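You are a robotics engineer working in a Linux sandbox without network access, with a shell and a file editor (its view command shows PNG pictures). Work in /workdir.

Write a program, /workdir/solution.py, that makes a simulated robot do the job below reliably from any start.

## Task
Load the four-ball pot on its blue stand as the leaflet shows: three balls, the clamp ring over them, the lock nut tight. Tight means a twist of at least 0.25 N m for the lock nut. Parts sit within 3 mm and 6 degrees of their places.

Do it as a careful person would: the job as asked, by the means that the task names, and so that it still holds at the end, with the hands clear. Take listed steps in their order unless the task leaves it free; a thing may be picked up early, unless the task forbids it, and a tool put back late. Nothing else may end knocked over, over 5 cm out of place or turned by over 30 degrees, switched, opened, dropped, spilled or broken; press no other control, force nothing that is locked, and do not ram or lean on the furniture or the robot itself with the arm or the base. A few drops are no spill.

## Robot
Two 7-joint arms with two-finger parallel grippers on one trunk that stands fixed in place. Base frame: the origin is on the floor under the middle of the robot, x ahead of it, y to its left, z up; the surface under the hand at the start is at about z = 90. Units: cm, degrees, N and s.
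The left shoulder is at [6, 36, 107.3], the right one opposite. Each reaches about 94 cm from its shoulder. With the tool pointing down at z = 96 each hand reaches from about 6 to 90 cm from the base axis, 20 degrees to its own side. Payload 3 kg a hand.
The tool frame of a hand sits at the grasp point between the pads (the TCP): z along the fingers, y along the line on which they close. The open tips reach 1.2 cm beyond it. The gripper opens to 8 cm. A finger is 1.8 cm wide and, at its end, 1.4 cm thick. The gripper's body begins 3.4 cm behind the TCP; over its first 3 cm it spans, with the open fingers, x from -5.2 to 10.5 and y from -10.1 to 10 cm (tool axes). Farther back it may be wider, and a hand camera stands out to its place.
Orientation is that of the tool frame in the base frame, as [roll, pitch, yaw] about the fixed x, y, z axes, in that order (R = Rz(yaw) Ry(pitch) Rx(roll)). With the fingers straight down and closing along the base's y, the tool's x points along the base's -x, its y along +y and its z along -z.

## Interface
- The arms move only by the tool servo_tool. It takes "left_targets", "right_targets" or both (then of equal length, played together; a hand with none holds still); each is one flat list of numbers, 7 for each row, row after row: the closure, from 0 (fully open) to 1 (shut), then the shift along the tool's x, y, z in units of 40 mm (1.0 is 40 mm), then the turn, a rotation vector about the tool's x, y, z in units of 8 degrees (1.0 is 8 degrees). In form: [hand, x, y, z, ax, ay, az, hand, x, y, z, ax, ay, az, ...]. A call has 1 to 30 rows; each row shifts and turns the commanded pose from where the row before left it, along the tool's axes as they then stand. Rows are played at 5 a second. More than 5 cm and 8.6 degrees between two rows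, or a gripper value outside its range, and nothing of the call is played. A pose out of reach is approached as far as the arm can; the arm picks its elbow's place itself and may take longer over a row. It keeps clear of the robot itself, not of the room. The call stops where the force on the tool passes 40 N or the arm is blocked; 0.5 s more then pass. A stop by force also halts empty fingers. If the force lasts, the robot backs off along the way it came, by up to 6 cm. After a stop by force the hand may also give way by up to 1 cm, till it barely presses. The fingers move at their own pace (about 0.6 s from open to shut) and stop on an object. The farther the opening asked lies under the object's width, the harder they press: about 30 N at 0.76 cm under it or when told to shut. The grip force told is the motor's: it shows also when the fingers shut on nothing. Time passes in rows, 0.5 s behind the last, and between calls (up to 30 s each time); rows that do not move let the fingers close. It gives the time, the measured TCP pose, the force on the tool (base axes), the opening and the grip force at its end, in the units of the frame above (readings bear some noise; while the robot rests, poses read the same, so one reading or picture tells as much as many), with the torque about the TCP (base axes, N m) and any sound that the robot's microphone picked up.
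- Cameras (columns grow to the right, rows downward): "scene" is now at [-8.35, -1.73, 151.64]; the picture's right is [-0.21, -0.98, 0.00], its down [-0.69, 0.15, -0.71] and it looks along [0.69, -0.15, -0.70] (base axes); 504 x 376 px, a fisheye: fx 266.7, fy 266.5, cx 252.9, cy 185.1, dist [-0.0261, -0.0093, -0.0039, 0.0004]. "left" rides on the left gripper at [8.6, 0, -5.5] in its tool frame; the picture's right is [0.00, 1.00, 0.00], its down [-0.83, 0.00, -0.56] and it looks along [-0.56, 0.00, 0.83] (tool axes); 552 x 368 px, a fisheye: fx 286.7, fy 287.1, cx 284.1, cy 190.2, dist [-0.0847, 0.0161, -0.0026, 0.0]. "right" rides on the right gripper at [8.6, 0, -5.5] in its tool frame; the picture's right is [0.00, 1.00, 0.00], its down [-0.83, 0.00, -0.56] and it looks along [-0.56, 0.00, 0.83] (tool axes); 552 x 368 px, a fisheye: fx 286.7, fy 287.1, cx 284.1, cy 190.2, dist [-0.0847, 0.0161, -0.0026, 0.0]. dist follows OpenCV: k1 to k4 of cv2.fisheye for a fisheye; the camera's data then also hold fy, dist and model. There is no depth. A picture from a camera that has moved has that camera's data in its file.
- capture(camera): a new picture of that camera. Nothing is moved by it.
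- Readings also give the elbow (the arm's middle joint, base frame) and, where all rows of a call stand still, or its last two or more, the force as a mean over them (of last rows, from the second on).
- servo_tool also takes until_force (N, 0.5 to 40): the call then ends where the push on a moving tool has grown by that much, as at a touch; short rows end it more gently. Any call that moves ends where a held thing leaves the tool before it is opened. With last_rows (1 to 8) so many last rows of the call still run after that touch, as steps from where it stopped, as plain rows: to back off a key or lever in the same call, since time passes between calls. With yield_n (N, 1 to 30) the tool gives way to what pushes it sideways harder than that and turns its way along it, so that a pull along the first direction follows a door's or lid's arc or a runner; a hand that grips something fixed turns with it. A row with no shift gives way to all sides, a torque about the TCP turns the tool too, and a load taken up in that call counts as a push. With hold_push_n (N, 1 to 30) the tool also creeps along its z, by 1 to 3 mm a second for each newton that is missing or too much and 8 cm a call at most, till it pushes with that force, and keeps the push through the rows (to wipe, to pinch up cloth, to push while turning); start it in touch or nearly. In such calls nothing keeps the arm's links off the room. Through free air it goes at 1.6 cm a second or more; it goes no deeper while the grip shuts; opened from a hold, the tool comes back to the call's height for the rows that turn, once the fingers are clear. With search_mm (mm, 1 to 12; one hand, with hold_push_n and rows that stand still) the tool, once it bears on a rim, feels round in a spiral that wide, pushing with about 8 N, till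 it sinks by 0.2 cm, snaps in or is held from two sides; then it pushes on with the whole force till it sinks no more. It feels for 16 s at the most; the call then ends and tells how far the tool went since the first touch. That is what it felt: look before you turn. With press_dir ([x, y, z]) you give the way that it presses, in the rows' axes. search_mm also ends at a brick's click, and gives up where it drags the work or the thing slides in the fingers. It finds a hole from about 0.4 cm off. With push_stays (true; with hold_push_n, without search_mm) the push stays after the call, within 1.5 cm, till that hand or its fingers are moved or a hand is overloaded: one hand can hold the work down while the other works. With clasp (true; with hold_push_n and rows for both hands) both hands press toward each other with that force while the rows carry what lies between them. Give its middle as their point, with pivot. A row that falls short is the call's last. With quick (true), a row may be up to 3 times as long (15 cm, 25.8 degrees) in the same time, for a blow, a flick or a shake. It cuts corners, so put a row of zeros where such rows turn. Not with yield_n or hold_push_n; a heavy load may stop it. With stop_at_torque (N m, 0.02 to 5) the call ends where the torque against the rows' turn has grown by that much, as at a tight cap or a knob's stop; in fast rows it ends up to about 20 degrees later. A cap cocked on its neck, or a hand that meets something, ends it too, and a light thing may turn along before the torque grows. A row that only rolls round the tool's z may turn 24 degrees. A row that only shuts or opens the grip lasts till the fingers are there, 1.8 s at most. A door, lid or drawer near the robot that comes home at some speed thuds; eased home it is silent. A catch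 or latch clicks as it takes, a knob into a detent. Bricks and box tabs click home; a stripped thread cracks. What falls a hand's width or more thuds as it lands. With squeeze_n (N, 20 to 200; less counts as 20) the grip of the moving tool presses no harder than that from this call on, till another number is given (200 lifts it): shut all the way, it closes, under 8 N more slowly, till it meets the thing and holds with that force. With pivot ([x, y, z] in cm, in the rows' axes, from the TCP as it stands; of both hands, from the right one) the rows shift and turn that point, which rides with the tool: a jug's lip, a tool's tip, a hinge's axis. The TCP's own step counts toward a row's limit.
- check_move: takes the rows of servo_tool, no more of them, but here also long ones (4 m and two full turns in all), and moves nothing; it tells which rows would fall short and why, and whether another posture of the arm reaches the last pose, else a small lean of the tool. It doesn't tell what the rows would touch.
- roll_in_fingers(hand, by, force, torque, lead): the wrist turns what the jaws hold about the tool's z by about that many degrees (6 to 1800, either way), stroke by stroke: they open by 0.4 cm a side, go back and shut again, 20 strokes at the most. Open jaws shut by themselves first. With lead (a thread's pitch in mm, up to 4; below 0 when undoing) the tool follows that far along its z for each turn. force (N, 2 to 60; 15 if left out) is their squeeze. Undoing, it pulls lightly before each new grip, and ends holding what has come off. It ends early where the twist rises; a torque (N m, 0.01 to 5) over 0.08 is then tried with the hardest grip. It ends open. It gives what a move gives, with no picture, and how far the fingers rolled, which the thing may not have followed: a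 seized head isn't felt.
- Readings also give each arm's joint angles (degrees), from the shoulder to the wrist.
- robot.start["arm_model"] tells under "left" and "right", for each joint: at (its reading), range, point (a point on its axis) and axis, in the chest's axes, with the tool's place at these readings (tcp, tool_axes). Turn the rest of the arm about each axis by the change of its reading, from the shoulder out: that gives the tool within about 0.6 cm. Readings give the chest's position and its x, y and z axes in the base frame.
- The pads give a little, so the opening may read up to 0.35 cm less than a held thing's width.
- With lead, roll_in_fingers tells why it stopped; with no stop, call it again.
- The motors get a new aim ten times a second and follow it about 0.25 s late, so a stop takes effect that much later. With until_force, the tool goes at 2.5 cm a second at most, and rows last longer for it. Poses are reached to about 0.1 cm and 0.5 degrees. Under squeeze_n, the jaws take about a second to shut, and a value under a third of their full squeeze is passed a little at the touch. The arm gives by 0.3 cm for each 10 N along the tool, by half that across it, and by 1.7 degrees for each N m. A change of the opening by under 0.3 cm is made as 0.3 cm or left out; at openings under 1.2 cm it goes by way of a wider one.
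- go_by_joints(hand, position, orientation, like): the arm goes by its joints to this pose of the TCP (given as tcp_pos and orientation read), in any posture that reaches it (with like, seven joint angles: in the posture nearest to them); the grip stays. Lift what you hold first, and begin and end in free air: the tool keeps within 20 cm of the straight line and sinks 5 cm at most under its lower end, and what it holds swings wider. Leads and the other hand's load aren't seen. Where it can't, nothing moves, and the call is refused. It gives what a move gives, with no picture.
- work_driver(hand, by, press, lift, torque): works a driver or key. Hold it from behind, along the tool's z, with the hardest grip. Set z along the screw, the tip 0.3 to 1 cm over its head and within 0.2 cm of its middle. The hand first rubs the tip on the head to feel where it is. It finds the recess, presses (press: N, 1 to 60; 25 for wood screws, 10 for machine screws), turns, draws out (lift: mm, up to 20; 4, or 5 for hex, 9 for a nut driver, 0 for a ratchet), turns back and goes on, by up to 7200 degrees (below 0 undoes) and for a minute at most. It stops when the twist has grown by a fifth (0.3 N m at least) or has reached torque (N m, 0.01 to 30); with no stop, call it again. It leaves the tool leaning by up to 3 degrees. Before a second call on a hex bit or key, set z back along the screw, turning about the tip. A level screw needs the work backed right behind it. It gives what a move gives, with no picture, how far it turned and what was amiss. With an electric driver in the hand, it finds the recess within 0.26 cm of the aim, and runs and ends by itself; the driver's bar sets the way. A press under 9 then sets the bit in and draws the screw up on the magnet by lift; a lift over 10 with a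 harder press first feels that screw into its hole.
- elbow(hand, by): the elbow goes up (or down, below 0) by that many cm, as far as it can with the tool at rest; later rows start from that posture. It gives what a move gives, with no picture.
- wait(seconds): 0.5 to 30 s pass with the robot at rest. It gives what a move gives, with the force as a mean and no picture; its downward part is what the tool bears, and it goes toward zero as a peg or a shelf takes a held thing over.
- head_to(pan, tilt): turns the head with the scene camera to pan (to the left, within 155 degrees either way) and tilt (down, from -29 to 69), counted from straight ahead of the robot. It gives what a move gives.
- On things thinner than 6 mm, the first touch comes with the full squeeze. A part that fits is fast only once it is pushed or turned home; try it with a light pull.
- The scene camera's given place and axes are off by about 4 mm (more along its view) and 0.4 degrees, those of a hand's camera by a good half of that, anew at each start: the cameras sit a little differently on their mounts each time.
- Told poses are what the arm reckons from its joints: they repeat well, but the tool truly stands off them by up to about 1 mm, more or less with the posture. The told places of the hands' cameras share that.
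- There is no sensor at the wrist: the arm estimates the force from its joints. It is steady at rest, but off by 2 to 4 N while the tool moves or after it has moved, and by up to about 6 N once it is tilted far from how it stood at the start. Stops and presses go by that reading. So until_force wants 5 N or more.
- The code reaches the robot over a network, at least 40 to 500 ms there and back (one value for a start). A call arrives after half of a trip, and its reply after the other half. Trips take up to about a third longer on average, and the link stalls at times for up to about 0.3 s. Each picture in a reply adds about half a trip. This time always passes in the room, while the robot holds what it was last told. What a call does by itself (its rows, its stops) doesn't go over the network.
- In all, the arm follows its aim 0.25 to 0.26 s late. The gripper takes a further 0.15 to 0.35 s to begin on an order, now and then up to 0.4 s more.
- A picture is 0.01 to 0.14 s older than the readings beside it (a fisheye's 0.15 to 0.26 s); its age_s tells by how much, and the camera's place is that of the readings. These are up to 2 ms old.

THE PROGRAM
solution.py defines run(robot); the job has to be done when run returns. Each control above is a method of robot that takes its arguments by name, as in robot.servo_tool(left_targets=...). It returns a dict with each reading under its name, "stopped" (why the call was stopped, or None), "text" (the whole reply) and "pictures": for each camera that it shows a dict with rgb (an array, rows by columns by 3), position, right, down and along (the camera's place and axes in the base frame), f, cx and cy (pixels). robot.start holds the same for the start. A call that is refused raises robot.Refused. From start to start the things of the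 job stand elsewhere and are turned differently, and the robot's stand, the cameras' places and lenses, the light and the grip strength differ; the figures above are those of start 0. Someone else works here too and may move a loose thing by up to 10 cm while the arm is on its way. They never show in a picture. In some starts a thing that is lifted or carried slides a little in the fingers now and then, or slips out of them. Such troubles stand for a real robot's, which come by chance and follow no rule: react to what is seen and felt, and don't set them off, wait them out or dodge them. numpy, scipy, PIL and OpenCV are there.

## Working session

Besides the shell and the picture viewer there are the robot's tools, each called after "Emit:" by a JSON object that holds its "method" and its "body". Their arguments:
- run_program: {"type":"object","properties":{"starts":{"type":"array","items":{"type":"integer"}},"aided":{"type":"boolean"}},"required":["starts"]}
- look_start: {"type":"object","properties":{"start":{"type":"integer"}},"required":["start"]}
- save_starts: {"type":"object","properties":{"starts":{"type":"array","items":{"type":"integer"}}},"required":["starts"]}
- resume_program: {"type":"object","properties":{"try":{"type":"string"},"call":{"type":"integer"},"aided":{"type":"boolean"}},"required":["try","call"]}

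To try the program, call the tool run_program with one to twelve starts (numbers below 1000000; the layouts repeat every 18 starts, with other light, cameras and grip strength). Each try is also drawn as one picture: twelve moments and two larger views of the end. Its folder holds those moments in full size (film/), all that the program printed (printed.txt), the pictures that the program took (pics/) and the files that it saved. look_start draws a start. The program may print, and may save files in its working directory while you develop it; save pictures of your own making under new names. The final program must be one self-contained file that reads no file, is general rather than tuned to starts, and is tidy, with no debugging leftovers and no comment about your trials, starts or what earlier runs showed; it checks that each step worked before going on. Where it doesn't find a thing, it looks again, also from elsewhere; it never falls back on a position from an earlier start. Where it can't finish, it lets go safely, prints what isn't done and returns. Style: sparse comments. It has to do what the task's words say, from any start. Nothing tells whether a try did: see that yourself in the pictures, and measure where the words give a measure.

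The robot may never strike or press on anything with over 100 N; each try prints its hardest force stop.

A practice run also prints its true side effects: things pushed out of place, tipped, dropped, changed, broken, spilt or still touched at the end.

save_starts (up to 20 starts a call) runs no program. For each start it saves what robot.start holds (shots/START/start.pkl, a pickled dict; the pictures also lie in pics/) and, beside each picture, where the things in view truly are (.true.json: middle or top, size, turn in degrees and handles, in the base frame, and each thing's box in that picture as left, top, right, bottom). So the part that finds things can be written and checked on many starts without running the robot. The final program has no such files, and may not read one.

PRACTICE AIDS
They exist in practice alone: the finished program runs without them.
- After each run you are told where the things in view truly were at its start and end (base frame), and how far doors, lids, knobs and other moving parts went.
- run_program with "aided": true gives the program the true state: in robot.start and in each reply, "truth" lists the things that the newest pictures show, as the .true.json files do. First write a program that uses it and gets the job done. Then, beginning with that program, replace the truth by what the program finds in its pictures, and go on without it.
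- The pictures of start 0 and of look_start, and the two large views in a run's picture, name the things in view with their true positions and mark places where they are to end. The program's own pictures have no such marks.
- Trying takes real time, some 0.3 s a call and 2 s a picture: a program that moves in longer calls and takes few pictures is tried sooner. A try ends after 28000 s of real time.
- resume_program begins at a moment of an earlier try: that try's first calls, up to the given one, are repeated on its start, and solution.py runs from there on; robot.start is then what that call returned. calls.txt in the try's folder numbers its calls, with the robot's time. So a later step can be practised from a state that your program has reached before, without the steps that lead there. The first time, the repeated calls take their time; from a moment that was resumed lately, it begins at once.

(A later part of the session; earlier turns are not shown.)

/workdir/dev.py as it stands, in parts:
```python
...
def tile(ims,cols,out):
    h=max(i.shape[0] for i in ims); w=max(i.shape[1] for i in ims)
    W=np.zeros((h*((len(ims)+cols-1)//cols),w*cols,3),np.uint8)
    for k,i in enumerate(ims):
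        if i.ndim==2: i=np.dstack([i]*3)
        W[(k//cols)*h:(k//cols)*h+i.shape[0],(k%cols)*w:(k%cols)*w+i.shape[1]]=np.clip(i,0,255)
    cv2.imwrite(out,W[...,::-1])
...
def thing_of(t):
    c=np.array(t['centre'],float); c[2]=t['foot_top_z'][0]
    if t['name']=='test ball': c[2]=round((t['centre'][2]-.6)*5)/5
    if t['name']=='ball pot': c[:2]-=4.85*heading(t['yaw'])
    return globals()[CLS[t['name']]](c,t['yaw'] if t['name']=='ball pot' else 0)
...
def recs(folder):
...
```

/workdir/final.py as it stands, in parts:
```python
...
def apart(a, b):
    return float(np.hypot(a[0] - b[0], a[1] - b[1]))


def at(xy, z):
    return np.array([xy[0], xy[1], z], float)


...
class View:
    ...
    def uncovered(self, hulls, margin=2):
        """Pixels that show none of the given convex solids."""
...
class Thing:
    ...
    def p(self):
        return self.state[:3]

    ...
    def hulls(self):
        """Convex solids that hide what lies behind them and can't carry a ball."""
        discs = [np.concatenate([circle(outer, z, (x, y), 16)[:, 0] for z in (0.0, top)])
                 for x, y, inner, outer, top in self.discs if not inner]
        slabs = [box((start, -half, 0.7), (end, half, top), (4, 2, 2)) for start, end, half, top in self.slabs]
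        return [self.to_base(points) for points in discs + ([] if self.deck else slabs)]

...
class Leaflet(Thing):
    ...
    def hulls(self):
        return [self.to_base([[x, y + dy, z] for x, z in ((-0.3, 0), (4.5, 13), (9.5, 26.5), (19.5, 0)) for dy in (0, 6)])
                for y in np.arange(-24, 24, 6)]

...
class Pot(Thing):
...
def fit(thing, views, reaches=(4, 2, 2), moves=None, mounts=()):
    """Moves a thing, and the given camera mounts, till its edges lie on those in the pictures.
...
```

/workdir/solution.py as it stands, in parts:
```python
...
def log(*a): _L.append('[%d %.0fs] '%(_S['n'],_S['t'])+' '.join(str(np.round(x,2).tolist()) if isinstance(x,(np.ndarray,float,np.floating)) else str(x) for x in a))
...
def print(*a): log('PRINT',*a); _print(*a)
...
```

Emit:
{"method": "run_program", "body": {"starts": [2,3,4,5,6,9,12,13], "aided": true}}

```text
start 2: the program ran to its end; ended at 553 s after 237 calls; force stops 0; side effects: none; picture: runs/016_start2/film.png
truly, at the start (base frame, cm): ball pot middle [56.6, -15.8, 91.8], turned -64.0 degrees; test ball middle [71.9, 1.6, 90.6], turned -86.0 degrees; test ball middle [80.0, 7.3, 90.6], turned -90.0 degrees; test ball middle [49.6, 34.5, 90.6], turned -43.0 degrees; clamp ring middle [53.3, 7.7, 91.0], turned -133.0 degrees; lock nut middle [67.1, 21.6, 91.0], turned -161.0 degrees; ball rest middle [59.0, 28.0, 91.0], turned -90.0 degrees; filter funnel middle [66.8, -34.5, 93.7], turned -90.0 degrees; yellow membrane cassette middle [57.6, -36.5, 90.5], turned -90.0 degrees; filter funnel middle [66.4, -42.0, 93.7], turned -90.0 degrees; blue membrane cassette middle [57.0, -43.0, 90.5], turned -90.0 degrees; four-ball pot leaflet middle [94.8, 16.9, 103.3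], turned -92.0 degrees
truly, at the end (base frame, cm): ball pot middle [65.1, 4.1, 93.0], turned -90.0 degrees; test ball middle [65.5, 8.2, 93.8], turned -121.0 degrees; clamp ring middle [65.1, 8.9, 94.7], turned -132.0 degrees; lock nut middle [65.1, 9.0, 95.2], turned -173.0 degrees; blue membrane cassette middle [57.0, -43.0, 90.5], turned -90.0 degrees; red membrane cassette middle [58.2, -49.5, 90.5], turned -90.0 degrees; yellow membrane cassette middle [57.6, -36.5, 90.5], turned -90.0 degrees; filter funnel middle [66.4, -42.0, 93.7], turned -90.0 degrees; filter funnel middle [66.0, -49.5, 93.7], turned -90.0 degrees; ball rest middle [59.0, 28.0, 91.0], turned -90.0 degrees; filter funnel middle [66.8, -34.5, 93.7], turned -90.0 degrees; computer mouse middle [43.0, 77.8, 91.9], turned -95.0 degrees
seat_pot: the pot is no longer where it was seen

start 3: the program ran to its end; ended at 448 s after 208 calls; force stops 0; side effects: none; picture: runs/016_start3/film.png
truly, at the start (base frame, cm): ball pot middle [74.5, -36.5, 91.8], turned -33.0 degrees; test ball middle [50.5, 5.4, 90.6], turned 103.0 degrees; test ball middle [68.0, 15.1, 90.6], turned 110.0 degrees; test ball middle [72.0, -11.5, 90.6], turned -48.0 degrees; clamp ring middle [57.4, 26.7, 91.0], turned 32.0 degrees; lock nut middle [70.9, -23.9, 91.0], turned -68.0 degrees; ball rest middle [59.0, 13.0, 91.0], turned -90.0 degrees; filter funnel middle [66.8, -49.5, 93.7], turned -90.0 degrees; yellow membrane cassette middle [57.6, -51.5, 90.5], turned -90.0 degrees; filter funnel middle [66.4, -57.0, 93.7], turned -90.0 degrees; blue membrane cassette middle [57.0, -58.0, 90.5], turned -90.0 degrees
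truly, at the end (base frame, cm): ball pot middle [65.1, -10.9, 93.0], turned -90.0 degrees; test ball middle [64.2, -6.0, 93.8], turned 101.0 degrees; clamp ring middle [65.0, -6.1, 94.7], turned 32.0 degrees; lock nut middle [65.0, -6.1, 95.2], turned -80.0 degrees; computer mouse middle [43.0, 62.8, 91.9], turned -95.0 degrees; yellow membrane cassette middle [57.6, -51.5, 90.5], turned -90.0 degrees; blue membrane cassette middle [57.0, -58.0, 90.5], turned -90.0 degrees; filter funnel middle [66.8, -49.5, 93.7], turned -90.0 degrees; red membrane cassette middle [58.2, -64.5, 90.5], turned -90.0 degrees; filter funnel middle [66.4, -57.0, 93.7], turned -90.0 degrees; filter funnel middle [66.0, -64.5, 93.7], turned -90.0 degrees

start 4: the program ran to its end; ended at 542 s after 317 calls; force stops 0; side effects: none; picture: runs/016_start4/film.png
truly, at the start (base frame, cm): ball pot middle [71.9, -18.3, 91.8], turned -121.0 degrees; test ball middle [67.8, 25.4, 90.6], turned -96.0 degrees; test ball middle [72.8, 15.4, 90.6], turned -27.0 degrees; clamp ring middle [78.7, -1.9, 91.0], turned -128.0 degrees; lock nut middle [59.1, -4.6, 91.0], turned 45.0 degrees; ball rest middle [71.7, 29.5, 91.0], turned -96.0 degrees; filter funnel middle [71.8, -34.5, 93.7], turned -90.0 degrees; yellow membrane cassette middle [62.6, -36.5, 90.5], turned -90.0 degrees; filter funnel middle [71.4, -42.0, 93.7], turned -90.0 degrees; blue membrane cassette middle [62.0, -43.0, 90.5], turned -90.0 degrees; filter funnel middle [71.0, -49.5, 93.7], turned -90.0 degrees
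truly, at the end (base frame, cm): ball pot middle [73.5, 4.4, 92.7], turned -58.0 degrees; clamp ring middle [78.7, 12.9, 91.0], turned -45.0 degrees; lock nut middle [56.3, 10.3, 91.0], turned 42.0 degrees; blue membrane cassette middle [62.0, -43.0, 90.5], turned -90.0 degrees; yellow membrane cassette middle [62.6, -36.5, 90.5], turned -90.0 degrees; red membrane cassette middle [63.2, -49.5, 90.5], turned -90.0 degrees; filter funnel middle [71.0, -49.5, 93.7], turned -90.0 degrees; filter funnel middle [71.4, -42.0, 93.7], turned -90.0 degrees; filter funnel middle [71.8, -34.5, 93.7], turned -90.0 degrees; computer mouse middle [48.0, 77.8, 91.9], turned -95.0 degrees
set_nut: the lock nut doesn't go into its place
set_nut: the lock nut met something as it was put down
set_nut: the lock nut met something as it was put down
set_nut: the lock nut met something as it was put down
set_nut: the lock nut is not in the hand
Not done: set_nut

start 5: the program ran to its end; ended at 406 s after 206 calls; force stops 0; side effects: none; picture: runs/016_start5/film.png
truly, at the start (base frame, cm): ball pot middle [70.1, -21.6, 91.8], turned 37.0 degrees; test ball middle [69.3, 21.3, 90.6], turned -171.0 degrees; test ball middle [49.7, 17.2, 90.6], turned 54.0 degrees; test ball middle [53.2, 4.2, 90.6], turned -76.0 degrees; clamp ring middle [69.6, 12.7, 91.0], turned 90.0 degrees; lock nut middle [51.6, -26.3, 91.0], turned 167.0 degrees; ball rest middle [59.0, 18.0, 91.0], turned -90.0 degrees; filter funnel middle [66.8, -44.5, 93.7], turned -90.0 degrees; yellow membrane cassette middle [57.6, -46.5, 90.5], turned -90.0 degrees; filter funnel middle [66.4, -52.0, 93.7], turned -90.0 degrees; blue membrane cassette middle [57.0, -53.0, 90.5], turned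 -90.0 degrees
truly, at the end (base frame, cm): ball pot middle [65.1, -5.8, 93.0], turned -90.0 degrees; test ball middle [64.5, -0.4, 93.8], turned 178.0 degrees; test ball middle [64.7, -1.6, 93.8], turned -180.0 degrees; clamp ring middle [65.0, -0.9, 94.7], turned 89.0 degrees; lock nut middle [65.0, -1.0, 95.2], turned 151.0 degrees; yellow membrane cassette middle [57.6, -46.5, 90.5], turned -90.0 degrees; blue membrane cassette middle [57.0, -53.0, 90.5], turned -90.0 degrees; computer mouse middle [43.0, 67.8, 91.9], turned -95.0 degrees; red membrane cassette middle [58.2, -59.5, 90.5], turned -90.0 degrees; filter funnel middle [66.8, -44.5, 93.7], turned -90.0 degrees; filter funnel middle [66.4, -52.0, 93.7], turned -90.0 degrees; filter funnel middle [66.0, -59.5, 93.7], turned -90.0 degrees; ball rest middle [59.0, 18.0, 91.0], turned -90.0 degrees

start 6: the program ran to its end; ended at 685 s after 341 calls; force stops 0; side effects: none; picture: runs/016_start6/film.png
truly, at the start (base frame, cm): ball pot middle [58.4, -26.8, 91.8], turned -159.0 degrees; clamp ring middle [66.7, 21.9, 91.0], turned 78.0 degrees; lock nut middle [72.5, -37.7, 91.0], turned -152.0 degrees; ball rest middle [69.0, 8.0, 91.0], turned -90.0 degrees; yellow membrane cassette middle [67.6, -56.5, 90.5], turned -90.0 degrees; filter funnel middle [76.8, -54.5, 93.7], turned -90.0 degrees
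truly, at the end (base frame, cm): ball pot middle [75.1, -15.8, 93.0], turned -90.0 degrees; clamp ring middle [75.1, -11.0, 94.7], turned 82.0 degrees; lock nut middle [75.0, -10.9, 95.2], turned -151.0 degrees; computer mouse middle [53.0, 57.8, 91.9], turned -95.0 degrees; yellow membrane cassette middle [67.6, -56.5, 90.5], turned -90.0 degrees; blue membrane cassette middle [67.0, -63.0, 90.5], turned -90.0 degrees
load_balls: no ball lies where one was seen
load_balls: the ball can't be taken where it lies
set_nut: a finger met something on the way to the lock nut

start 9: the program ran to its end; ended at 522 s after 235 calls; force stops 0; side effects: none; picture: runs/016_start9/film.png
truly, at the start (base frame, cm): ball pot middle [52.6, -26.5, 91.8], turned 82.0 degrees; test ball middle [69.1, -4.7, 91.8], turned 52.0 degrees; test ball middle [77.2, -18.4, 90.6], turned -88.0 degrees; clamp ring middle [66.6, 22.1, 91.0], turned 172.0 degrees; lock nut middle [82.0, -37.6, 91.0], turned -3.0 degrees; ball rest middle [59.0, 13.0, 91.0], turned -90.0 degrees; filter funnel middle [66.8, -49.5, 93.7], turned -90.0 degrees; yellow membrane cassette middle [57.6, -51.5, 90.5], turned -90.0 degrees; filter funnel middle [66.4, -57.0, 93.7], turned -90.0 degrees; blue membrane cassette middle [57.0, -58.0, 90.5], turned -90.0 degrees
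truly, at the end (base frame, cm): ball pot middle [65.1, -10.9, 93.0], turned -90.0 degrees; test ball middle [64.4, -5.9, 93.8], turned 145.0 degrees; test ball middle [65.6, -5.5, 93.8], turned -75.0 degrees; clamp ring middle [65.1, -6.1, 94.7], turned 173.0 degrees; lock nut middle [65.1, -6.0, 95.2], turned -17.0 degrees; computer mouse middle [43.0, 62.8, 91.9], turned -95.0 degrees; yellow membrane cassette middle [57.6, -51.5, 90.5], turned -90.0 degrees; blue membrane cassette middle [57.0, -58.0, 90.5], turned -90.0 degrees; filter funnel middle [66.8, -49.5, 93.7], turned -90.0 degrees; red membrane cassette middle [58.2, -64.5, 90.5], turned -90.0 degrees; filter funnel middle [66.4, -57.0, 93.7], turned -90.0 degrees; filter funnel middle [66.0, -64.5, 93.7], turned -90.0 degrees

start 12: the program ran to its end; ended at 177 s after 91 calls; force stops 0; side effects: fb pot is still touched; picture: runs/016_start12/film.png
truly, at the start (base frame, cm): ball pot middle [48.0, -15.6, 91.8], turned -27.0 degrees; test ball middle [60.0, 32.8, 90.6], turned -107.0 degrees; test ball middle [78.6, 4.1, 90.6], turned -133.0 degrees; test ball middle [68.4, -4.2, 91.8], turned -79.0 degrees; clamp ring middle [74.6, -7.9, 91.0], turned -39.0 degrees; lock nut middle [71.4, -20.7, 91.0], turned 174.0 degrees; ball rest middle [59.0, 23.0, 91.0], turned -90.0 degrees; filter funnel middle [66.8, -39.5, 93.7], turned -90.0 degrees; yellow membrane cassette middle [57.6, -41.5, 90.5], turned -90.0 degrees; filter funnel middle [66.4, -47.0, 93.7], turned -90.0 degrees; blue membrane cassette middle [57.0, -48.0, 90.5], turned -90.0 degrees; filter funnel middle [66.0, -54.5, 93.7], turned -90.0 degrees; four-ball pot leaflet middle [94.0, -4.1, 103.3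], turned -88.0 degrees; red membrane cassette middle [58.2, -54.5, 90.5], turned -90.0 degrees
truly, at the end (base frame, cm): ball pot middle [50.0, -1.8, 91.7], turned -105.0 degrees; test ball middle [78.6, 4.1, 90.6], turned -133.0 degrees; test ball middle [68.4, -4.2, 91.8], turned -79.0 degrees; clamp ring middle [74.6, -7.9, 91.0], turned -39.0 degrees; lock nut middle [71.4, -20.7, 91.0], turned 174.0 degrees; ball rest middle [59.0, 23.0, 91.0], turned -90.0 degrees; computer mouse middle [43.0, 72.8, 91.9], turned -95.0 degrees; four-ball pot leaflet middle [94.0, -4.1, 103.3], turned -88.0 degrees
seat_pot: the pot doesn't go into its place
seat_pot: the pot met something as it was put down
seat_pot: the pot met something as it was put down
seat_pot: the pot met something as it was put down
seat_pot: the pot met something as it was put down
Not done: seat_pot
Traceback (most recent call last):
  File "solution.py", line 1299, in run
    try: _run(_R(robot))
         ~~~~^^^^^^^^^^^
  File "solution.py", line 1232, in run
    Job(robot).work()
    ~~~~~~~~~~~~~~~^^
  File "solution.py", line 1227, in work
    self.recover()
    ~~~~~~~~~~~~^^
  File "solution.py", line 1206, in recover
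    self.put_down(arm)
    ~~~~~~~~~~~~~^^^^^
  File "solution.py", line 1096, in put_down
    raise Mishap(f'the {thing.name} met something as it was put down')
<run_path>.Mishap: the pot met something as it was put down

start 13: the program ran to its end; ended at 555 s after 235 calls; force stops 0; side effects: none; picture: runs/016_start13/film.png
truly, at the start (base frame, cm): ball pot middle [70.7, -27.2, 91.8], turned 3.0 degrees; test ball middle [54.4, 17.6, 90.6], turned -49.0 degrees; test ball middle [69.0, -4.4, 91.8], turned 171.0 degrees; test ball middle [68.8, -7.9, 91.8], turned 63.0 degrees; clamp ring middle [74.9, 26.3, 91.0], turned 8.0 degrees; lock nut middle [55.8, -9.8, 91.0], turned 119.0 degrees; ball rest middle [64.0, 13.0, 91.0], turned -90.0 degrees; filter funnel middle [71.8, -49.5, 93.7], turned -90.0 degrees; yellow membrane cassette middle [62.6, -51.5, 90.5], turned -90.0 degrees
truly, at the end (base frame, cm): ball pot middle [70.1, -10.9, 93.0], turned -90.0 degrees; test ball middle [69.3, -6.2, 93.8], turned -82.0 degrees; test ball middle [70.2, -5.3, 93.8], turned 141.0 degrees; clamp ring middle [70.0, -6.0, 94.7], turned -10.0 degrees; lock nut middle [70.0, -6.0, 95.2], turned 105.0 degrees; computer mouse middle [48.0, 62.8, 91.9], turned -95.0 degrees; yellow membrane cassette middle [62.6, -51.5, 90.5], turned -90.0 degrees; blue membrane cassette middle [62.0, -58.0, 90.5], turned -90.0 degrees; filter funnel middle [71.8, -49.5, 93.7], turned -90.0 degrees; red membrane cassette middle [63.2, -64.5, 90.5], turned -90.0 degrees; filter funnel middle [71.4, -57.0, 93.7], turned -90.0 degrees
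```

```bash
cd /workdir; cat > lg.sh <<'EOF'
#!/bin/sh
sed -e 's/stopped in row \([0-9]*\) ([a-z]* hand): /r\1 /' -e 's/the force on the tool changed by as much as was asked; the c\?/touch/' -e "s/call servo_tool //" -e 's/ {}$//' -e 's/, /,/g' runs/$1/log.txt | cut -c1-${2:-210}
EOF
chmod +x lg.sh; ./lg.sh 016_start12 | head -32; echo; ./lg.sh 016_start4 | grep -v "ball\|descend"
```

```text
[35 57s] survey {'thorough': False} [('leaflet',[84.8,-4.2,90.0,1.2],0.84,0.45),('stand',[65.1,4.0,90.0,-90.0],0.63,0.63),('lock nut',[71.5,-20.7,90.0,0.0],0.87,0.94),('ball rest',[59.2,23.1,90.0,-90.9],0.59,0.
[48 86s] confirm pot [43.77,-13.43,90.0,-26.78] -> [43.46,-13.23,90.0,-30.84] sup 0.48 TRUE [43.68,-13.4,91.8] yaw -27.0 tilt 0 z [90.0,93.6]
[52 92s] descend [43.46,-13.23,92.2] left 0.01 xy err [0.0,0.03]
[55 94s] grip pot pred [43.47,-13.25,90.0,-26.92,0.0,0.0] d(tool) [0.15,-0.09,-0.06] dang [-0.03,-0.58,-0.97] sup 0.66 TRUE [43.68,-13.4,91.8] yaw -27.0 tilt 0 z [90.0,93.6]
[55 94s] took pot right [43.45,-13.24,92.2] yaw 149.0 lean [-0.02,-0.22] op 5.57 offset [0.02,0.0,2.2]
[57 100s] grip pot pred [65.02,4.29,93.83,-90.23,0.03,0.4] d(tool) [0.56,-0.02,0.12] dang [0.16,-6.4,0.48] sup 0.26 TRUE [64.96,3.38,93.8] yaw -105.0 tilt 18 z [89.6,97.9]
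[59 103s]   {'until_force': 6.0} stopped: r4 touch [64.99,4.14,95.49] F [-3.2,-2.2,-6.4] M [0.13,0.07,-0.28] op 5.48
[59 103s] descend [65.1,4.17,93.1] left 2.39 xy err [-0.11,-0.03]
[60 105s]   {'until_force': 9.0} stopped: r5 touch [65.11,4.25,94.84] F [-1.3,0.3,-4.1] M [0.14,0.17,-0.19] op 5.48
[60 105s] descend [65.1,4.17,93.1] left 1.74 xy err [0.01,0.08]
[61 117s]   {'hold_push_n': 10,'search_mm': 4} stopped: r3 it sank and bears again,or is held from two sides; the com [64.85,4.71,94.14] F [2.7,-2.4,-4.8] M [0.21,0.15,-0.06] op 5.48 {'the right tool went since
[64 119s] grip pot pred [65.07,4.24,93.92,-90.13,-0.09,0.21] d(tool) [0.6,0.01,0.15] dang [-0.16,-7.7,0.57] sup 0.27 TRUE [65.04,3.26,93.8] yaw -106.0 tilt 18 z [89.6,98.0]
[66 122s]   {'until_force': 6.0} stopped: r7 touch [65.08,4.14,94.92] F [-1.7,0.0,-5.5] M [0.15,0.19,-0.06] op 5.48
[66 122s] descend [65.1,4.17,93.1] left 1.82 xy err [-0.02,-0.03]
[67 124s]   {'until_force': 9.0} stopped: r5 touch [65.11,4.17,94.48] F [-0.3,-1.4,-4.3] M [0.28,0.12,-0.1] op 5.48
[67 124s] descend [65.1,4.17,93.1] left 1.38 xy err [0.01,0.0]
[68 141s]   {'hold_push_n': 10,'search_mm': 4} stopped:  [65.06,3.66,94.4] F [-2.2,2.2,4.5] M [-0.22,0.43,0.02] op 5.48 {'the right tool went since the first touch': [-0.07,-0.53,-0.07]}
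[71 143s] grip pot pred [65.17,4.15,94.01,-89.52,-0.12,-0.29] d(tool) [0.46,-0.04,0.2] dang [-1.82,-6.61,0.42] sup 0.24 TRUE [65.12,3.34,93.8] yaw -107.0 tilt 18 z [89.6,98.1]
[73 146s]   {'until_force': 6.0} stopped: r8 touch [65.1,4.3,94.69] F [0.7,-1.4,-7.7] M [0.12,0.05,0.03] op 5.48
[73 146s] descend [65.1,4.17,93.1] left 1.59 xy err [-0.0,0.13]
[74 147s]   {'until_force': 9.0} stopped: r3 touch [65.08,4.24,94.62] F [0.8,-1.2,-6.4] M [0.11,0.12,-0.02] op 5.48
[74 147s] descend [65.1,4.17,93.1] left 1.52 xy err [-0.02,0.07]
[75 154s]   {'hold_push_n': 10,'search_mm': 4} stopped: r3 it sank and bears again,or is held from two sides; the com [65.04,4.86,94.1] F [0.9,-0.1,-3.0] M [-0.03,-0.06,0.0] op 5.48 {'the right tool went since 
[76 156s] PRINT seat_pot: the pot doesn't go into its place
[78 159s] grip pot pred [51.24,3.99,92.98,-89.62,-0.09,0.11] d(tool) [0.36,-0.05,0.34] dang [-1.15,-8.76,0.57] sup 0.28 TRUE [51.26,3.08,93.0] yaw -105.0 tilt 15 z [89.2,96.8]
[79 162s]   {'until_force': 5.0} stopped: r9 touch [51.31,4.06,92.84] F [0.5,0.1,-3.1] M [0.02,0.02,0.13] op 5.48
[79 162s] descend [51.33,4.02,91.6] left 1.24 xy err [-0.02,0.04]
[79 162s] PRINT seat_pot: the pot met something as it was put down
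[81 163s] grip pot pred [51.34,3.95,93.04,-89.63,-0.09,0.21] d(tool) [0.36,-0.05,0.36] dang [-0.67,-7.87,0.51] sup 0.25 TRUE [51.36,3.08,93.0] yaw -105.0 tilt 15 z [89.2,96.8]
[82 165s]   {'until_force': 5.0} stopped: r5 touch [51.3,4.04,94.47] F [2.2,-0.8,-6.3] M [0.06,0.21,-0.08] op 5.48
[82 165s] descend [51.33,4.02,91.6] left 2.87 xy err [-0.03,0.02]
[82 165s] PRINT seat_pot: the pot met something as it was put down

[47 84s]   {'until_force': 5.0} stopped: r13 touch [56.46,5.87,91.6] F [0.4,0.2,-1.9] M [-0.03,-0.02,0.14] op 1.12
[55 99s] confirm pot [74.16,-14.07,90.0,-120.82] -> [74.54,-14.05,90.0,-121.52] sup 0.45 TRUE [74.4,-14.14,91.8] yaw -121.0 tilt 0 z [90.0,93.6]
[62 106s] grip pot pred [74.67,-14.07,90.0,-122.17,0.0,0.0] d(tool) [0.22,-0.06,-0.0] dang [-0.36,-1.92,1.18] sup 0.69 TRUE [74.47,-14.29,91.8] yaw -122.0 tilt 0 z [90.0,93.6]
[62 106s] took pot right [74.63,-14.14,92.15] yaw 58.3 lean [0.05,0.09] op 5.58 offset [-0.08,-0.0,2.15]
[64 111s] grip pot pred [55.96,-16.06,92.96,-122.17,-0.14,-0.03] d(tool) [-1.22,-0.02,0.25] dang [-0.48,7.69,-4.75] sup 0.31 TRUE [55.84,-16.23,93.3] yaw -123.0 tilt 17 z [89.3,97.3]
[65 114s]   {'until_force': 5.0} stopped: r12 touch[56.0,-16.0,92.31] F [-0.3,1.2,-4.2] M [-0.02,-0.05,-0.07] op 5.58
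[65 114s] let go pot [56.04,-15.93,90.16,-122.17,0.09,-0.05] yaw 58.3
[80 138s] confirm pot [56.04,-15.93,90.0,-122.17] -> [55.89,-15.99,90.0,-124.81] sup 0.71 TRUE [55.91,-16.18,91.8] yaw -124.0 tilt 0 z [90.0,93.6]
[87 146s] grip pot pred [55.79,-15.97,90.0,-124.57,0.0,0.0] d(tool) [0.05,0.1,-0.0] dang [-0.24,-0.1,0.54] sup 0.69 TRUE [55.91,-15.98,91.8] yaw -124.0 tilt 0 z [90.0,93.6]
[87 146s] took pot left [55.93,-15.95,92.21] yaw 10.1 lean [0.16,0.23] op 5.58 offset [0.13,0.0,2.21]
[89 152s] grip pot pred [70.01,9.19,93.89,-90.37,0.21,0.07] d(tool) [-0.01,0.14,-0.08] dang [0.06,0.44,-0.45] sup 0.66 TRUE [70.1,9.25,95.7] yaw -90.0 tilt 0 z [93.8,97.5]
[91 156s]   {'until_force': 6.0} stopped: r10 touch [70.12,9.25,93.98] F [1.7,0.4,-5.3] M [-0.01,0.12,0.07] op 5.58
[92 157s]   {'until_force': 9.0} stopped: r3 touch [70.11,9.21,93.98] F [-0.2,1.0,-3.8] M [0.02,0.09,-0.12] op 5.58
[93 160s]   {'hold_push_n': 10,'search_mm': 4} stopped: r3 it sank and bears again,or is held from two sides; the comm [70.03,9.18,93.44] F [0.9,0.4,-3.9] M [-0.03,0.12,0.1] op 5.58 {'the left tool went since t
[93 160s] let go pot [69.93,9.09,91.23,-90.67,0.14,-0.14] yaw 44.0
[102 170s] seen pot [69.88,9.41,91.22,-89.1,0.0,0.0] sup 0.48 TRUE [70.0,9.15,93.0] yaw -90.0 tilt 0 z [91.2,94.8]
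[173 289s] seen pot [70.08,9.18,91.2,-89.82,0.0,0.0] sup 0.46 TRUE [70.0,9.15,93.0] yaw -90.0 tilt 0 z [91.2,94.8]
[178 295s] confirm clamp ring [78.68,-1.87,90.0,0.0] -> [78.61,-1.92,90.0,0.0] sup 0.49 TRUE [78.7,-1.9,91.0] yaw -128.0 tilt 0 z [90.0,92.1]
[185 303s] grip clamp ring pred [78.89,-1.7,90.0,0.0,0.0,0.0] d(tool) [0.01,-0.06,0.0] dang [0.0,-0.39,0.68] sup 0.93 TRUE [78.7,-1.9,91.0] yaw -128.0 tilt 0 z [90.0,92.1]
[185 303s] took clamp ring right [78.49,-1.93,92.61] yaw 30.1 lean [4.11,-7.09] op 3.56 offset [-0.09,-0.0,2.65]
[187 307s] grip clamp ring pred [70.16,9.27,95.54,0.0,0.0,-0.0] d(tool) [0.06,-0.08,-0.01] dang [0.06,0.36,-0.62] sup 0.54 TRUE [70.0,9.1,96.6] yaw -128.0 tilt 0 z [95.5,97.6]
[189 309s]   {'until_force': 6.0} stopped: r6 touch [69.76,8.95,97.28] F [-1.3,1.4,-1.0] M [-0.19,-0.15,0.16] op 3.56
[190 311s]   {'until_force': 9.0} stopped: r4 touch [69.72,8.98,97.2] F [0.5,1.5,0.3] M [-0.12,0.02,0.12] op 3.56
[191 315s]   {'hold_push_n': 10,'search_mm': 4} stopped: r3 it sank and bears again,or is held from two sides; the com [70.13,9.27,96.68] F [-1.5,0.7,1.0] M [-0.04,-0.16,-0.02] op 3.56 {'the right tool went sin
[194 317s] grip clamp ring pred [70.09,9.2,95.59,-0.4,0.15,-0.26] d(tool) [0.24,-0.02,-0.34] dang [0.01,-0.23,0.41] sup 0.31 TRUE [69.6,8.9,96.9] yaw -125.0 tilt 27 z [94.9,98.8]
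[196 320s]   {'until_force': 6.0} stopped: r5 touch [69.67,8.98,97.38] F [-0.5,0.0,-0.2] M [-0.06,-0.04,-0.14] op 3.56
[197 321s]   {'until_force': 9.0} stopped: r5 touch [69.72,8.97,96.96] F [0.5,0.2,-0.3] M [0.01,-0.04,-0.08] op 3.56
[198 330s]   {'hold_push_n': 10,'search_mm': 4} stopped: r3 it sank and bears again,or is held from two sides; the com [70.21,9.07,96.5] F [-2.8,2.2,0.0] M [-0.13,0.0,-0.01] op 3.56 {'the right tool went since 
[198 330s] let go clamp ring [70.6,9.32,93.89,-1.3,0.61,0.33] yaw 28.75
[208 350s] seen pot [70.07,9.05,91.2,-90.24,0.0,0.0] sup 0.45 TRUE [70.1,8.95,93.0] yaw -90.0 tilt 0 z [91.2,94.8]
[213 355s] confirm lock nut [59.04,-4.51,90.0,0.0] -> [59.01,-4.54,90.0,0.0] sup 0.6 TRUE [59.1,-4.6,91.0] yaw 45.0 tilt 0 z [90.0,92.1]
[220 363s] grip lock nut pred [58.98,-4.5,90.0,0.0,0.0,0.0] d(tool) [0.01,0.1,-0.02] dang [-0.01,-0.1,-0.13] sup 0.91 TRUE [59.1,-4.6,91.1] yaw 45.0 tilt 0 z [90.0,92.1]
[220 363s] took lock nut left [59.02,-4.52,91.52] yaw -37.5 lean [-0.42,-0.06] op 5.55 offset [0.05,0.0,1.52]
[222 368s] grip lock nut pred [70.25,8.93,97.11,-0.1,0.13,-0.48] d(tool) [0.07,0.08,-0.03] dang [0.05,2.37,3.07] sup 0.89 TRUE [70.4,8.8,98.2] yaw 42.0 tilt 4 z [96.9,99.4]
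[224 370s]   {'until_force': 6.0} stopped: r3 touch [70.23,9.15,98.58] F [0.3,-0.1,-2.7] M [0.08,-0.15,0.1] op 5.49
[225 371s]   {'until_force': 9.0} stopped: r4 touch [70.13,9.17,98.61] F [0.3,0.5,-2.2] M [-0.04,-0.24,0.02] op 5.49
[226 388s]   {'hold_push_n': 10,'search_mm': 4} stopped:  [70.05,9.36,98.62] F [2.8,-2.1,6.0] M [0.19,-0.27,0.02] op 5.49 {'the left tool went since the first touch': [-0.05,0.18,0.01]}
[229 390s] grip lock nut pred [70.14,9.26,96.79,1.5,0.35,-0.37] d(tool) [-0.22,0.06,-0.16] dang [-0.12,-3.3,-4.55] sup 0.63 TRUE [70.4,9.0,97.9] yaw 43.0 tilt 7 z [96.5,99.4]
[231 392s]   {'until_force': 6.0} stopped: r3 touch [70.21,8.99,98.25] F [1.6,0.7,-1.8] M [-0.03,0.09,0.02] op 5.49
[232 393s]   {'until_force': 9.0} stopped: r5 touch [70.25,9.02,97.75] F [0.2,1.2,-2.9] M [-0.18,-0.02,0.05] op 5.49
[233 411s]   {'hold_push_n': 10,'search_mm': 4} stopped:  [70.12,9.34,97.01] F [-8.1,4.4,6.9] M [0.03,0.01,0.2] op 5.49 {'the left tool went since the first touch': [-0.12,0.32,-0.48]}
[236 412s] grip lock nut pred [70.07,9.07,96.69,-2.2,0.08,-0.06] d(tool) [-0.88,0.05,0.67] dang [0.0,-2.6,-3.13] sup 0.33 TRUE [70.3,8.8,97.9] yaw 40.0 tilt 19 z [95.9,99.9]
[238 415s]   {'until_force': 6.0} stopped: r5 touch [70.1,9.07,97.2] F [1.7,1.1,-2.5] M [-0.02,0.22,0.05] op 5.49
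[239 416s]   {'until_force': 9.0} stopped: r3 touch [70.12,9.05,97.18] F [1.5,1.5,-0.7] M [-0.08,0.18,0.09] op 5.49
[240 433s]   {'hold_push_n': 10,'search_mm': 4} stopped:  [69.96,9.03,96.93] F [1.2,1.8,4.7] M [0.08,0.3,0.05] op 5.49 {'the left tool went since the first touch': [-0.18,0.02,-0.25]}
[241 434s] PRINT set_nut: the lock nut doesn't go into its place
[243 438s] grip lock nut pred [56.03,10.01,93.06,-4.2,0.2,0.22] d(tool) [-0.74,0.05,0.53] dang [0.0,-2.32,-2.6] sup 0.33 TRUE [56.2,9.8,94.4] yaw 38.0 tilt 17 z [92.5,96.4]
[244 441s]   {'until_force': 5.0} stopped: r11 touch [56.02,9.96,92.03] F [0.4,1.2,-2.4] M [-0.12,0.1,0.07] op 5.49
[244 441s] PRINT set_nut: the lock nut met something as it was put down
[246 442s] grip lock nut pred [56.08,10.0,92.96,-4.5,0.0,-0.0] d(tool) [-0.68,0.05,0.5] dang [0.01,-2.11,-2.35] sup 0.32 TRUE [56.2,9.8,94.3] yaw 37.0 tilt 17 z [92.4,96.2]
[247 445s]   {'until_force': 5.0} stopped: r10 touch [56.04,9.97,91.95] F [2.0,1.1,-1.8] M [-0.08,0.2,0.08] op 5.49
[247 445s] PRINT set_nut: the lock nut met something as it was put down
[249 446s] grip lock nut pred [55.99,10.03,93.06,-4.5,0.0,-0.0] d(tool) [-0.64,0.06,0.48] dang [-0.0,-1.44,-1.6] sup 0.31 TRUE [56.2,9.8,94.4] yaw 37.0 tilt 16 z [92.5,96.3]
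[250 449s]   {'until_force': 5.0} stopped: r11 touch [56.05,10.0,91.92] F [0.0,-0.2,-2.7] M [0.06,-0.13,0.11] op 5.49
[250 449s] PRINT set_nut: the lock nut met something as it was put down
[252 450s] grip lock nut pred [55.99,10.01,93.03,-4.5,0.0,-0.0] d(tool) [-0.69,0.05,0.51] dang [0.0,-1.78,-1.98] sup 0.31 TRUE [56.2,9.8,94.4] yaw 37.0 tilt 15 z [92.5,96.2]
[253 453s]   {'until_force': 5.0} stopped: r11 touch [56.05,9.96,91.9] F [1.1,0.7,-2.6] M [0.07,0.06,0.19] op 5.49
[253 453s] let go lock nut [56.02,9.98,90.38,-4.5,0.0,-0.0] yaw -42.0
[294 504s] survey {'thorough': True} [('leaflet',[88.9,-1.0,90.0,-1.9],0.58,0.44),('stand',[70.0,9.1,90.0,-90.4],0.63,0.71),('clamp ring',[70.1,9.2,93.7,-1.3],0.31,0.92),('pot',[70.1,9.0,91.2,-90.2],0.45,0.59),
[302 521s] seen pot [70.09,8.55,91.2,-95.94,0.0,0.0] sup 0.13 TRUE [70.93,8.51,92.7] yaw -58.0 tilt 90 z [87.9,97.4]
[307 527s] confirm lock nut [55.76,10.31,90.0,0.0] -> [55.67,10.45,90.0,0.0] sup 0.69 TRUE [55.7,10.2,91.0] yaw 37.0 tilt 0 z [90.0,92.1]
[314 534s] grip lock nut pred [55.72,10.45,90.0,0.0,0.0,0.0] d(tool) [0.0,0.09,-0.01] dang [-0.01,-0.12,-0.21] sup 0.87 TRUE [55.8,10.4,91.1] yaw 37.0 tilt 0 z [90.0,92.1]
[314 534s] took lock nut left [55.7,10.46,91.59] yaw -30.1 lean [0.09,-0.05] op 5.58 offset [-0.02,0.0,1.59]
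[315 536s]   {} stopped: r5 the held thing left the tool; the commanded pose is now the  [57.44,10.22,94.31] F [1.3,-0.3,0.3] M [-0.02,0.1,-0.03] op 3.6
[315 536s] PRINT set_nut: the lock nut is not in the hand
[315 536s] PRINT Not done: set_nut
[317 542s] end cpu 42.59
```

```bash
cd /workdir; cat > t17.py <<'EOF'
from dev import *
ims=[]
for f,idx in (('016_start12',[1,2,5]),('016_start4',None)):
    R=recs(f)
    G=[r for r in R if r['tag']=='grip']
    print(f,[(i,r['kind'],r['V'][0].n) for i,r in enumerate(G)])
    for i in ([0,1,4] if f.endswith('12') else [0,1,3,5,6,8]): ims.append(G[i]['V'][0].rgb)
tile(ims,3,'v/a.png')
EOF
python3 t17.py; for s in 2 3 5 6 9 13; do echo $s; ./lg.sh 016_start$s 190 | grep "grip pot\|search\|near limit\|sound"; done
```

```text
016_start12 [(0, 'Pot', 55), (1, 'Pot', 57), (2, 'Pot', 64), (3, 'Pot', 71), (4, 'Pot', 78), (5, 'Pot', 81), (6, 'Pot', 84), (7, 'Pot', 87), (8, 'Pot', 90)]
016_start4 [(0, 'Pot', 62), (1, 'Pot', 64), (2, 'Pot', 87), (3, 'Pot', 89), (4, 'Ring', 185), (5, 'Ring', 187), (6, 'Ring', 194), (7, 'Nut', 220), (8, 'Nut', 222), (9, 'Nut', 229), (10, 'Nut', 236), (11, 'Nut', 243), (12, 'Nut', 246), (13, 'Nut', 249), (14, 'Nut', 252), (15, 'Nut', 314)]
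2
[88 176s] grip pot pred [53.64,-3.83,90.0,-55.84,0.0,0.0] d(tool) [0.14,-0.02,0.01] dang [0.3,-1.42,-0.99] sup 0.61 TRUE [53.69,-3.88,91.8] yaw -56.0 tilt 0 z [90.0,93.6]
[90 183s] grip pot pred [65.01,9.07,93.94,-90.24,0.4,0.0] d(tool) [-0.83,-0.02,0.12] dang [0.23,4.93,0.05] sup 0.31 TRUE [65.0,8.95,94.8] yaw -90.0 tilt 9 z [91.8,97.8]
3
[55 93s] grip pot pred [70.33,-33.81,90.0,-33.26,0.0,0.0] d(tool) [0.14,-0.04,-0.05] dang [0.16,-0.59,-0.9] sup 0.59 TRUE [70.43,-33.86,91.8] yaw -33.0 tilt 0 z [90.0,93.6]
[57 100s] grip pot pred [64.98,-5.96,93.99,-89.96,-0.0,-0.1] d(tool) [0.22,-0.02,-0.04] dang [0.31,-1.15,-0.0] sup 0.67 TRUE [65.0,-6.05,95.8] yaw -90.0 tilt 0 z [94.0,97.6]
5
[55 90s] grip pot pred [66.18,-24.48,90.0,36.43,0.0,0.0] d(tool) [0.14,-0.05,-0.05] dang [-0.53,-0.17,-1.21] sup 0.62 TRUE [66.23,-24.52,91.8] yaw 37.0 tilt 0 z [90.0,93.6]
[57 96s] grip pot pred [64.97,-1.13,93.85,-89.87,0.07,0.21] d(tool) [0.15,0.09,-0.25] dang [-2.26,1.34,-1.31] sup 0.29 TRUE [64.92,-1.15,95.1] yaw -89.0 tilt 8 z [92.3,97.9]
6
[55 98s] grip pot pred [63.13,-24.98,90.0,-159.14,0.0,0.0] d(tool) [0.3,0.06,-0.12] dang [-0.19,-0.42,1.13] sup 0.7 TRUE [62.93,-25.06,91.8] yaw -159.0 tilt 0 z [90.0,93.6]
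[57 103s] grip pot pred [75.09,-10.94,93.88,-90.14,0.2,-0.3] d(tool) [0.37,0.05,-0.19] dang [-0.33,-1.22,0.01] sup 0.74 TRUE [75.0,-11.15,95.7] yaw -90.0 tilt 0 z [93.9,97.5]
9
[83 160s] grip pot pred [52.05,-31.21,90.0,82.94,0.0,0.0] d(tool) [0.14,0.08,-0.11] dang [-0.09,-0.02,-0.01] sup 0.63 TRUE [52.11,-31.21,91.8] yaw 83.0 tilt 0 z [90.0,93.6]
[86 169s] grip pot pred [64.96,-5.93,93.93,-89.46,-0.06,0.08] d(tool) [0.11,0.05,-0.07] dang [0.23,-0.61,-0.47] sup 0.63 TRUE [65.0,-5.95,95.8] yaw -90.0 tilt 0 z [93.9,97.6]
13
[83 171s] grip pot pred [65.83,-27.44,90.0,3.28,0.0,0.0] d(tool) [0.07,0.03,0.03] dang [-0.27,-0.4,-1.12] sup 0.6 TRUE [65.86,-27.45,91.8] yaw 3.0 tilt 0 z [90.0,93.6]
[85 178s] grip pot pred [70.06,-6.0,93.92,-90.22,-0.08,-0.18] d(tool) [-0.79,0.07,0.09] dang [-2.03,4.51,-1.91] sup 0.31 TRUE [70.02,-6.05,94.9] yaw -89.0 tilt 11 z [91.7,98.2]
```

View /workdir/v/a.png

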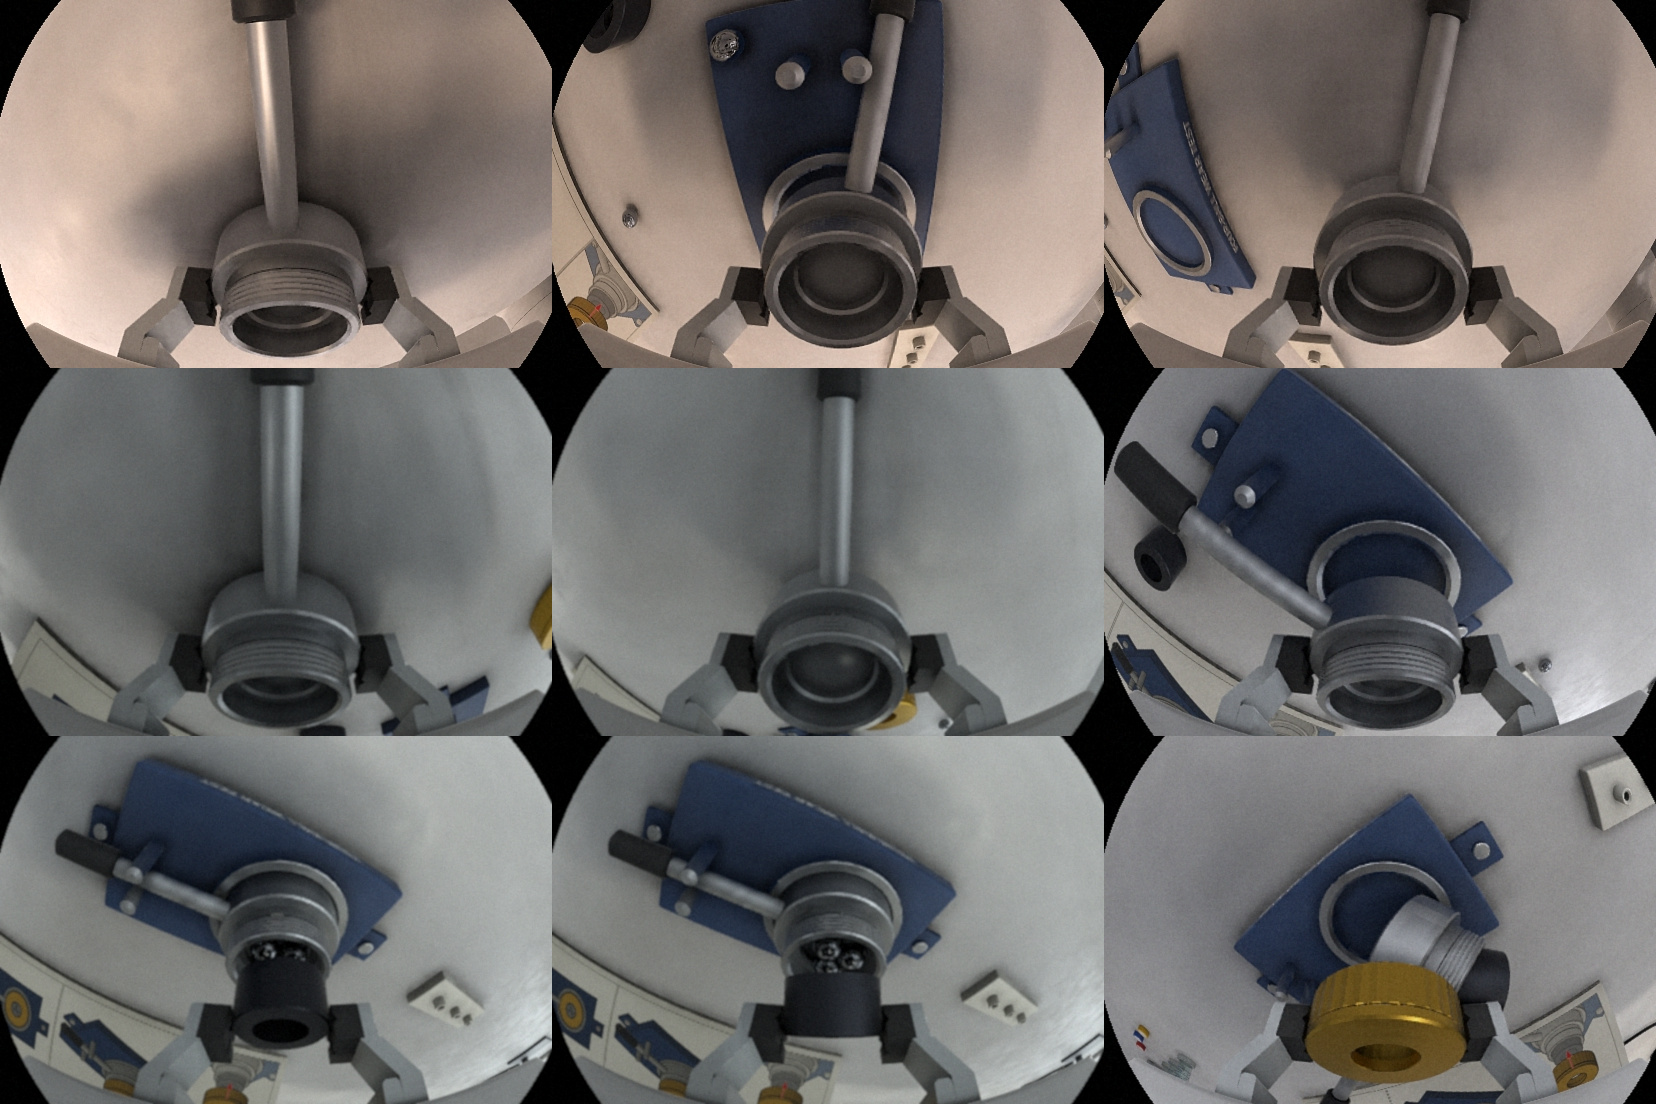

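```bash
cd /workdir; cat > t18.py <<'EOF'
from dev import *
import copy
def tru(v,name):
    ts=[t for t in v.truth if t['name']==name]
    return (thing_of(ts[0]).p[:2],ts[0]['tilt']) if ts else (np.full(2,np.nan),0)
N={'Pot':'ball pot','Ring':'clamp ring','Nut':'lock nut'}
E=[]
for f in sorted(glob.glob('runs/01[356]_*')):
    R=recs(f[5:]); pot=None; first=None
    for r in R:
        if r['tag']=='inspect' and r['kind']=='Pot': pot=r['thing']; potV=r['V']
        if r['tag']=='grip' and r['kind']!='Pot':
            v=r['V'][0]; t=r['thing']
            if t.p[2]<90.3:
                s=t.state.copy(); fit(t,[v],(4,2,2)); first=(t.p-s[:3])@v.tool[1]; continue
            if apart(t.p,pot.p)>1 or first is None: continue
            held=t.p+v.tool[1]@first; first=None
            tp,tilt=tru(v,N[r['kind']]); pp,_=tru(potV[-1],'ball pot')
            v.valid&=v.uncovered(t.hulls(),4)
            p2=fit(Pot(pot.p,pot.yaw),[v],(8,4,2,2))
            p3=fit(Pot(pot.p,pot.yaw),potV[1:2],(8,4,2,2))
            T=lambda d:(at(d,0)@v.tool[1])[:2]
            true=tp-pp
            e=[T(t.p[:2]-pot.p[:2]-true),T(held[:2]-pot.p[:2]-true),T(held[:2]-p2.p[:2]-true)]
            E.append(e)
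            print(f[5:],r['kind'],v.arm,'true',T(true).round(2),'err old',e[0].round(2),'held-y',e[1].round(2),'rel',e[2].round(2),'sup',round(p2.support,2),tilt)
E=np.array(E); E=E[np.isfinite(E).all((1,2))]; E=E[abs(E).max((1,2))<.5]; print(E.mean(0).round(3),E.std(0).round(3))
EOF
python3 t18.py
```

```text
013_start0 Ring left true [0.15 0.1 ] err old [-0.05 -0.04] held-y [-0.1   0.02] rel [-0.07  0.02] sup 0.83 0
013_start0 Nut right true [0.01 0.18] err old [ 0.04 -0.11] held-y [ 0.05 -0.17] rel [-0. -0.] sup 0.88 0
015_start1 Ring left true [-0.07  0.08] err old [ 0.04 -0.07] held-y [ 0.04 -0.06] rel [-0.03 -0.07] sup 0.9 0
015_start1 Nut left true [0.01 0.05] err old [ 0.09 -0.01] held-y [ 0.08 -0.  ] rel [-0.02  0.15] sup 0.89 0
016_start13 Ring left true [-0.   -0.05] err old [-0.07  0.04] held-y [-0.07  0.07] rel [-0.01  0.03] sup 0.86 0
016_start13 Nut right true [-0.01  0.05] err old [-0.03  0.05] held-y [-0.03  0.03] rel [-0.02  0.05] sup 0.9 0
016_start2 Ring left true [0.1 0. ] err old [-0.13 -0.01] held-y [-0.13 -0.04] rel [-0.13 -0.04] sup 0.82 0
016_start2 Nut left true [0.16 0.07] err old [-0.16 -0.04] held-y [-0.16 -0.04] rel [-0.15 -0.04] sup 0.82 0
016_start3 Ring left true [ 0.19 -0.08] err old [-0.14  0.03] held-y [-0.14 -0.04] rel [-0.13 -0.07] sup 0.81 0
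016_start3 Nut right true [ 0.2  -0.02] err old [-0.11  0.01] held-y [-0.11  0.04] rel [-0.07  0.14] sup 0.88 0
016_start4 Ring right true [ 0.02 -0.04] err old [-0.14  0.09] held-y [-0.14  0.03] rel [-0.1   0.17] sup 0.75 0
016_start4 Nut left true [-0.33  0.06] err old [ 0.12 -0.05] held-y [0.12 0.05] rel [0.17 0.06] sup 0.12 4
016_start5 Ring left true [0.02 0.05] err old [-0.03 -0.04] held-y [-0.03  0.07] rel [0.03 0.07] sup 0.83 0
016_start5 Nut right true [ 0.04 -0.14] err old [-0.05  0.12] held-y [-0.05 -0.03] rel [-0.05  0.05] sup 0.86 0
016_start6 Ring right true [0.11 0.04] err old [-0.07  0.01] held-y [-0.07  0.05] rel [-0.08  0.1 ] sup 0.72 0
016_start6 Nut right true [ 0.22 -0.12] err old [-0.22  0.01] held-y [-0.21  0.11] rel [-0.19 -0.05] sup 0.73 0
016_start9 Ring left true [-0.01 -0.05] err old [0.02 0.  ] held-y [0.02 0.08] rel [-0.03  0.  ] sup 0.85 0
016_start9 Nut right true [ 0.03 -0.04] err old [0.01 0.05] held-y [0.01 0.1 ] rel [0.02 0.12] sup 0.85 0
[[-0.048  0.002]
 [-0.05   0.015]
 [-0.048  0.039]] [[0.09  0.055]
 [0.089 0.068]
 [0.08  0.075]]
```

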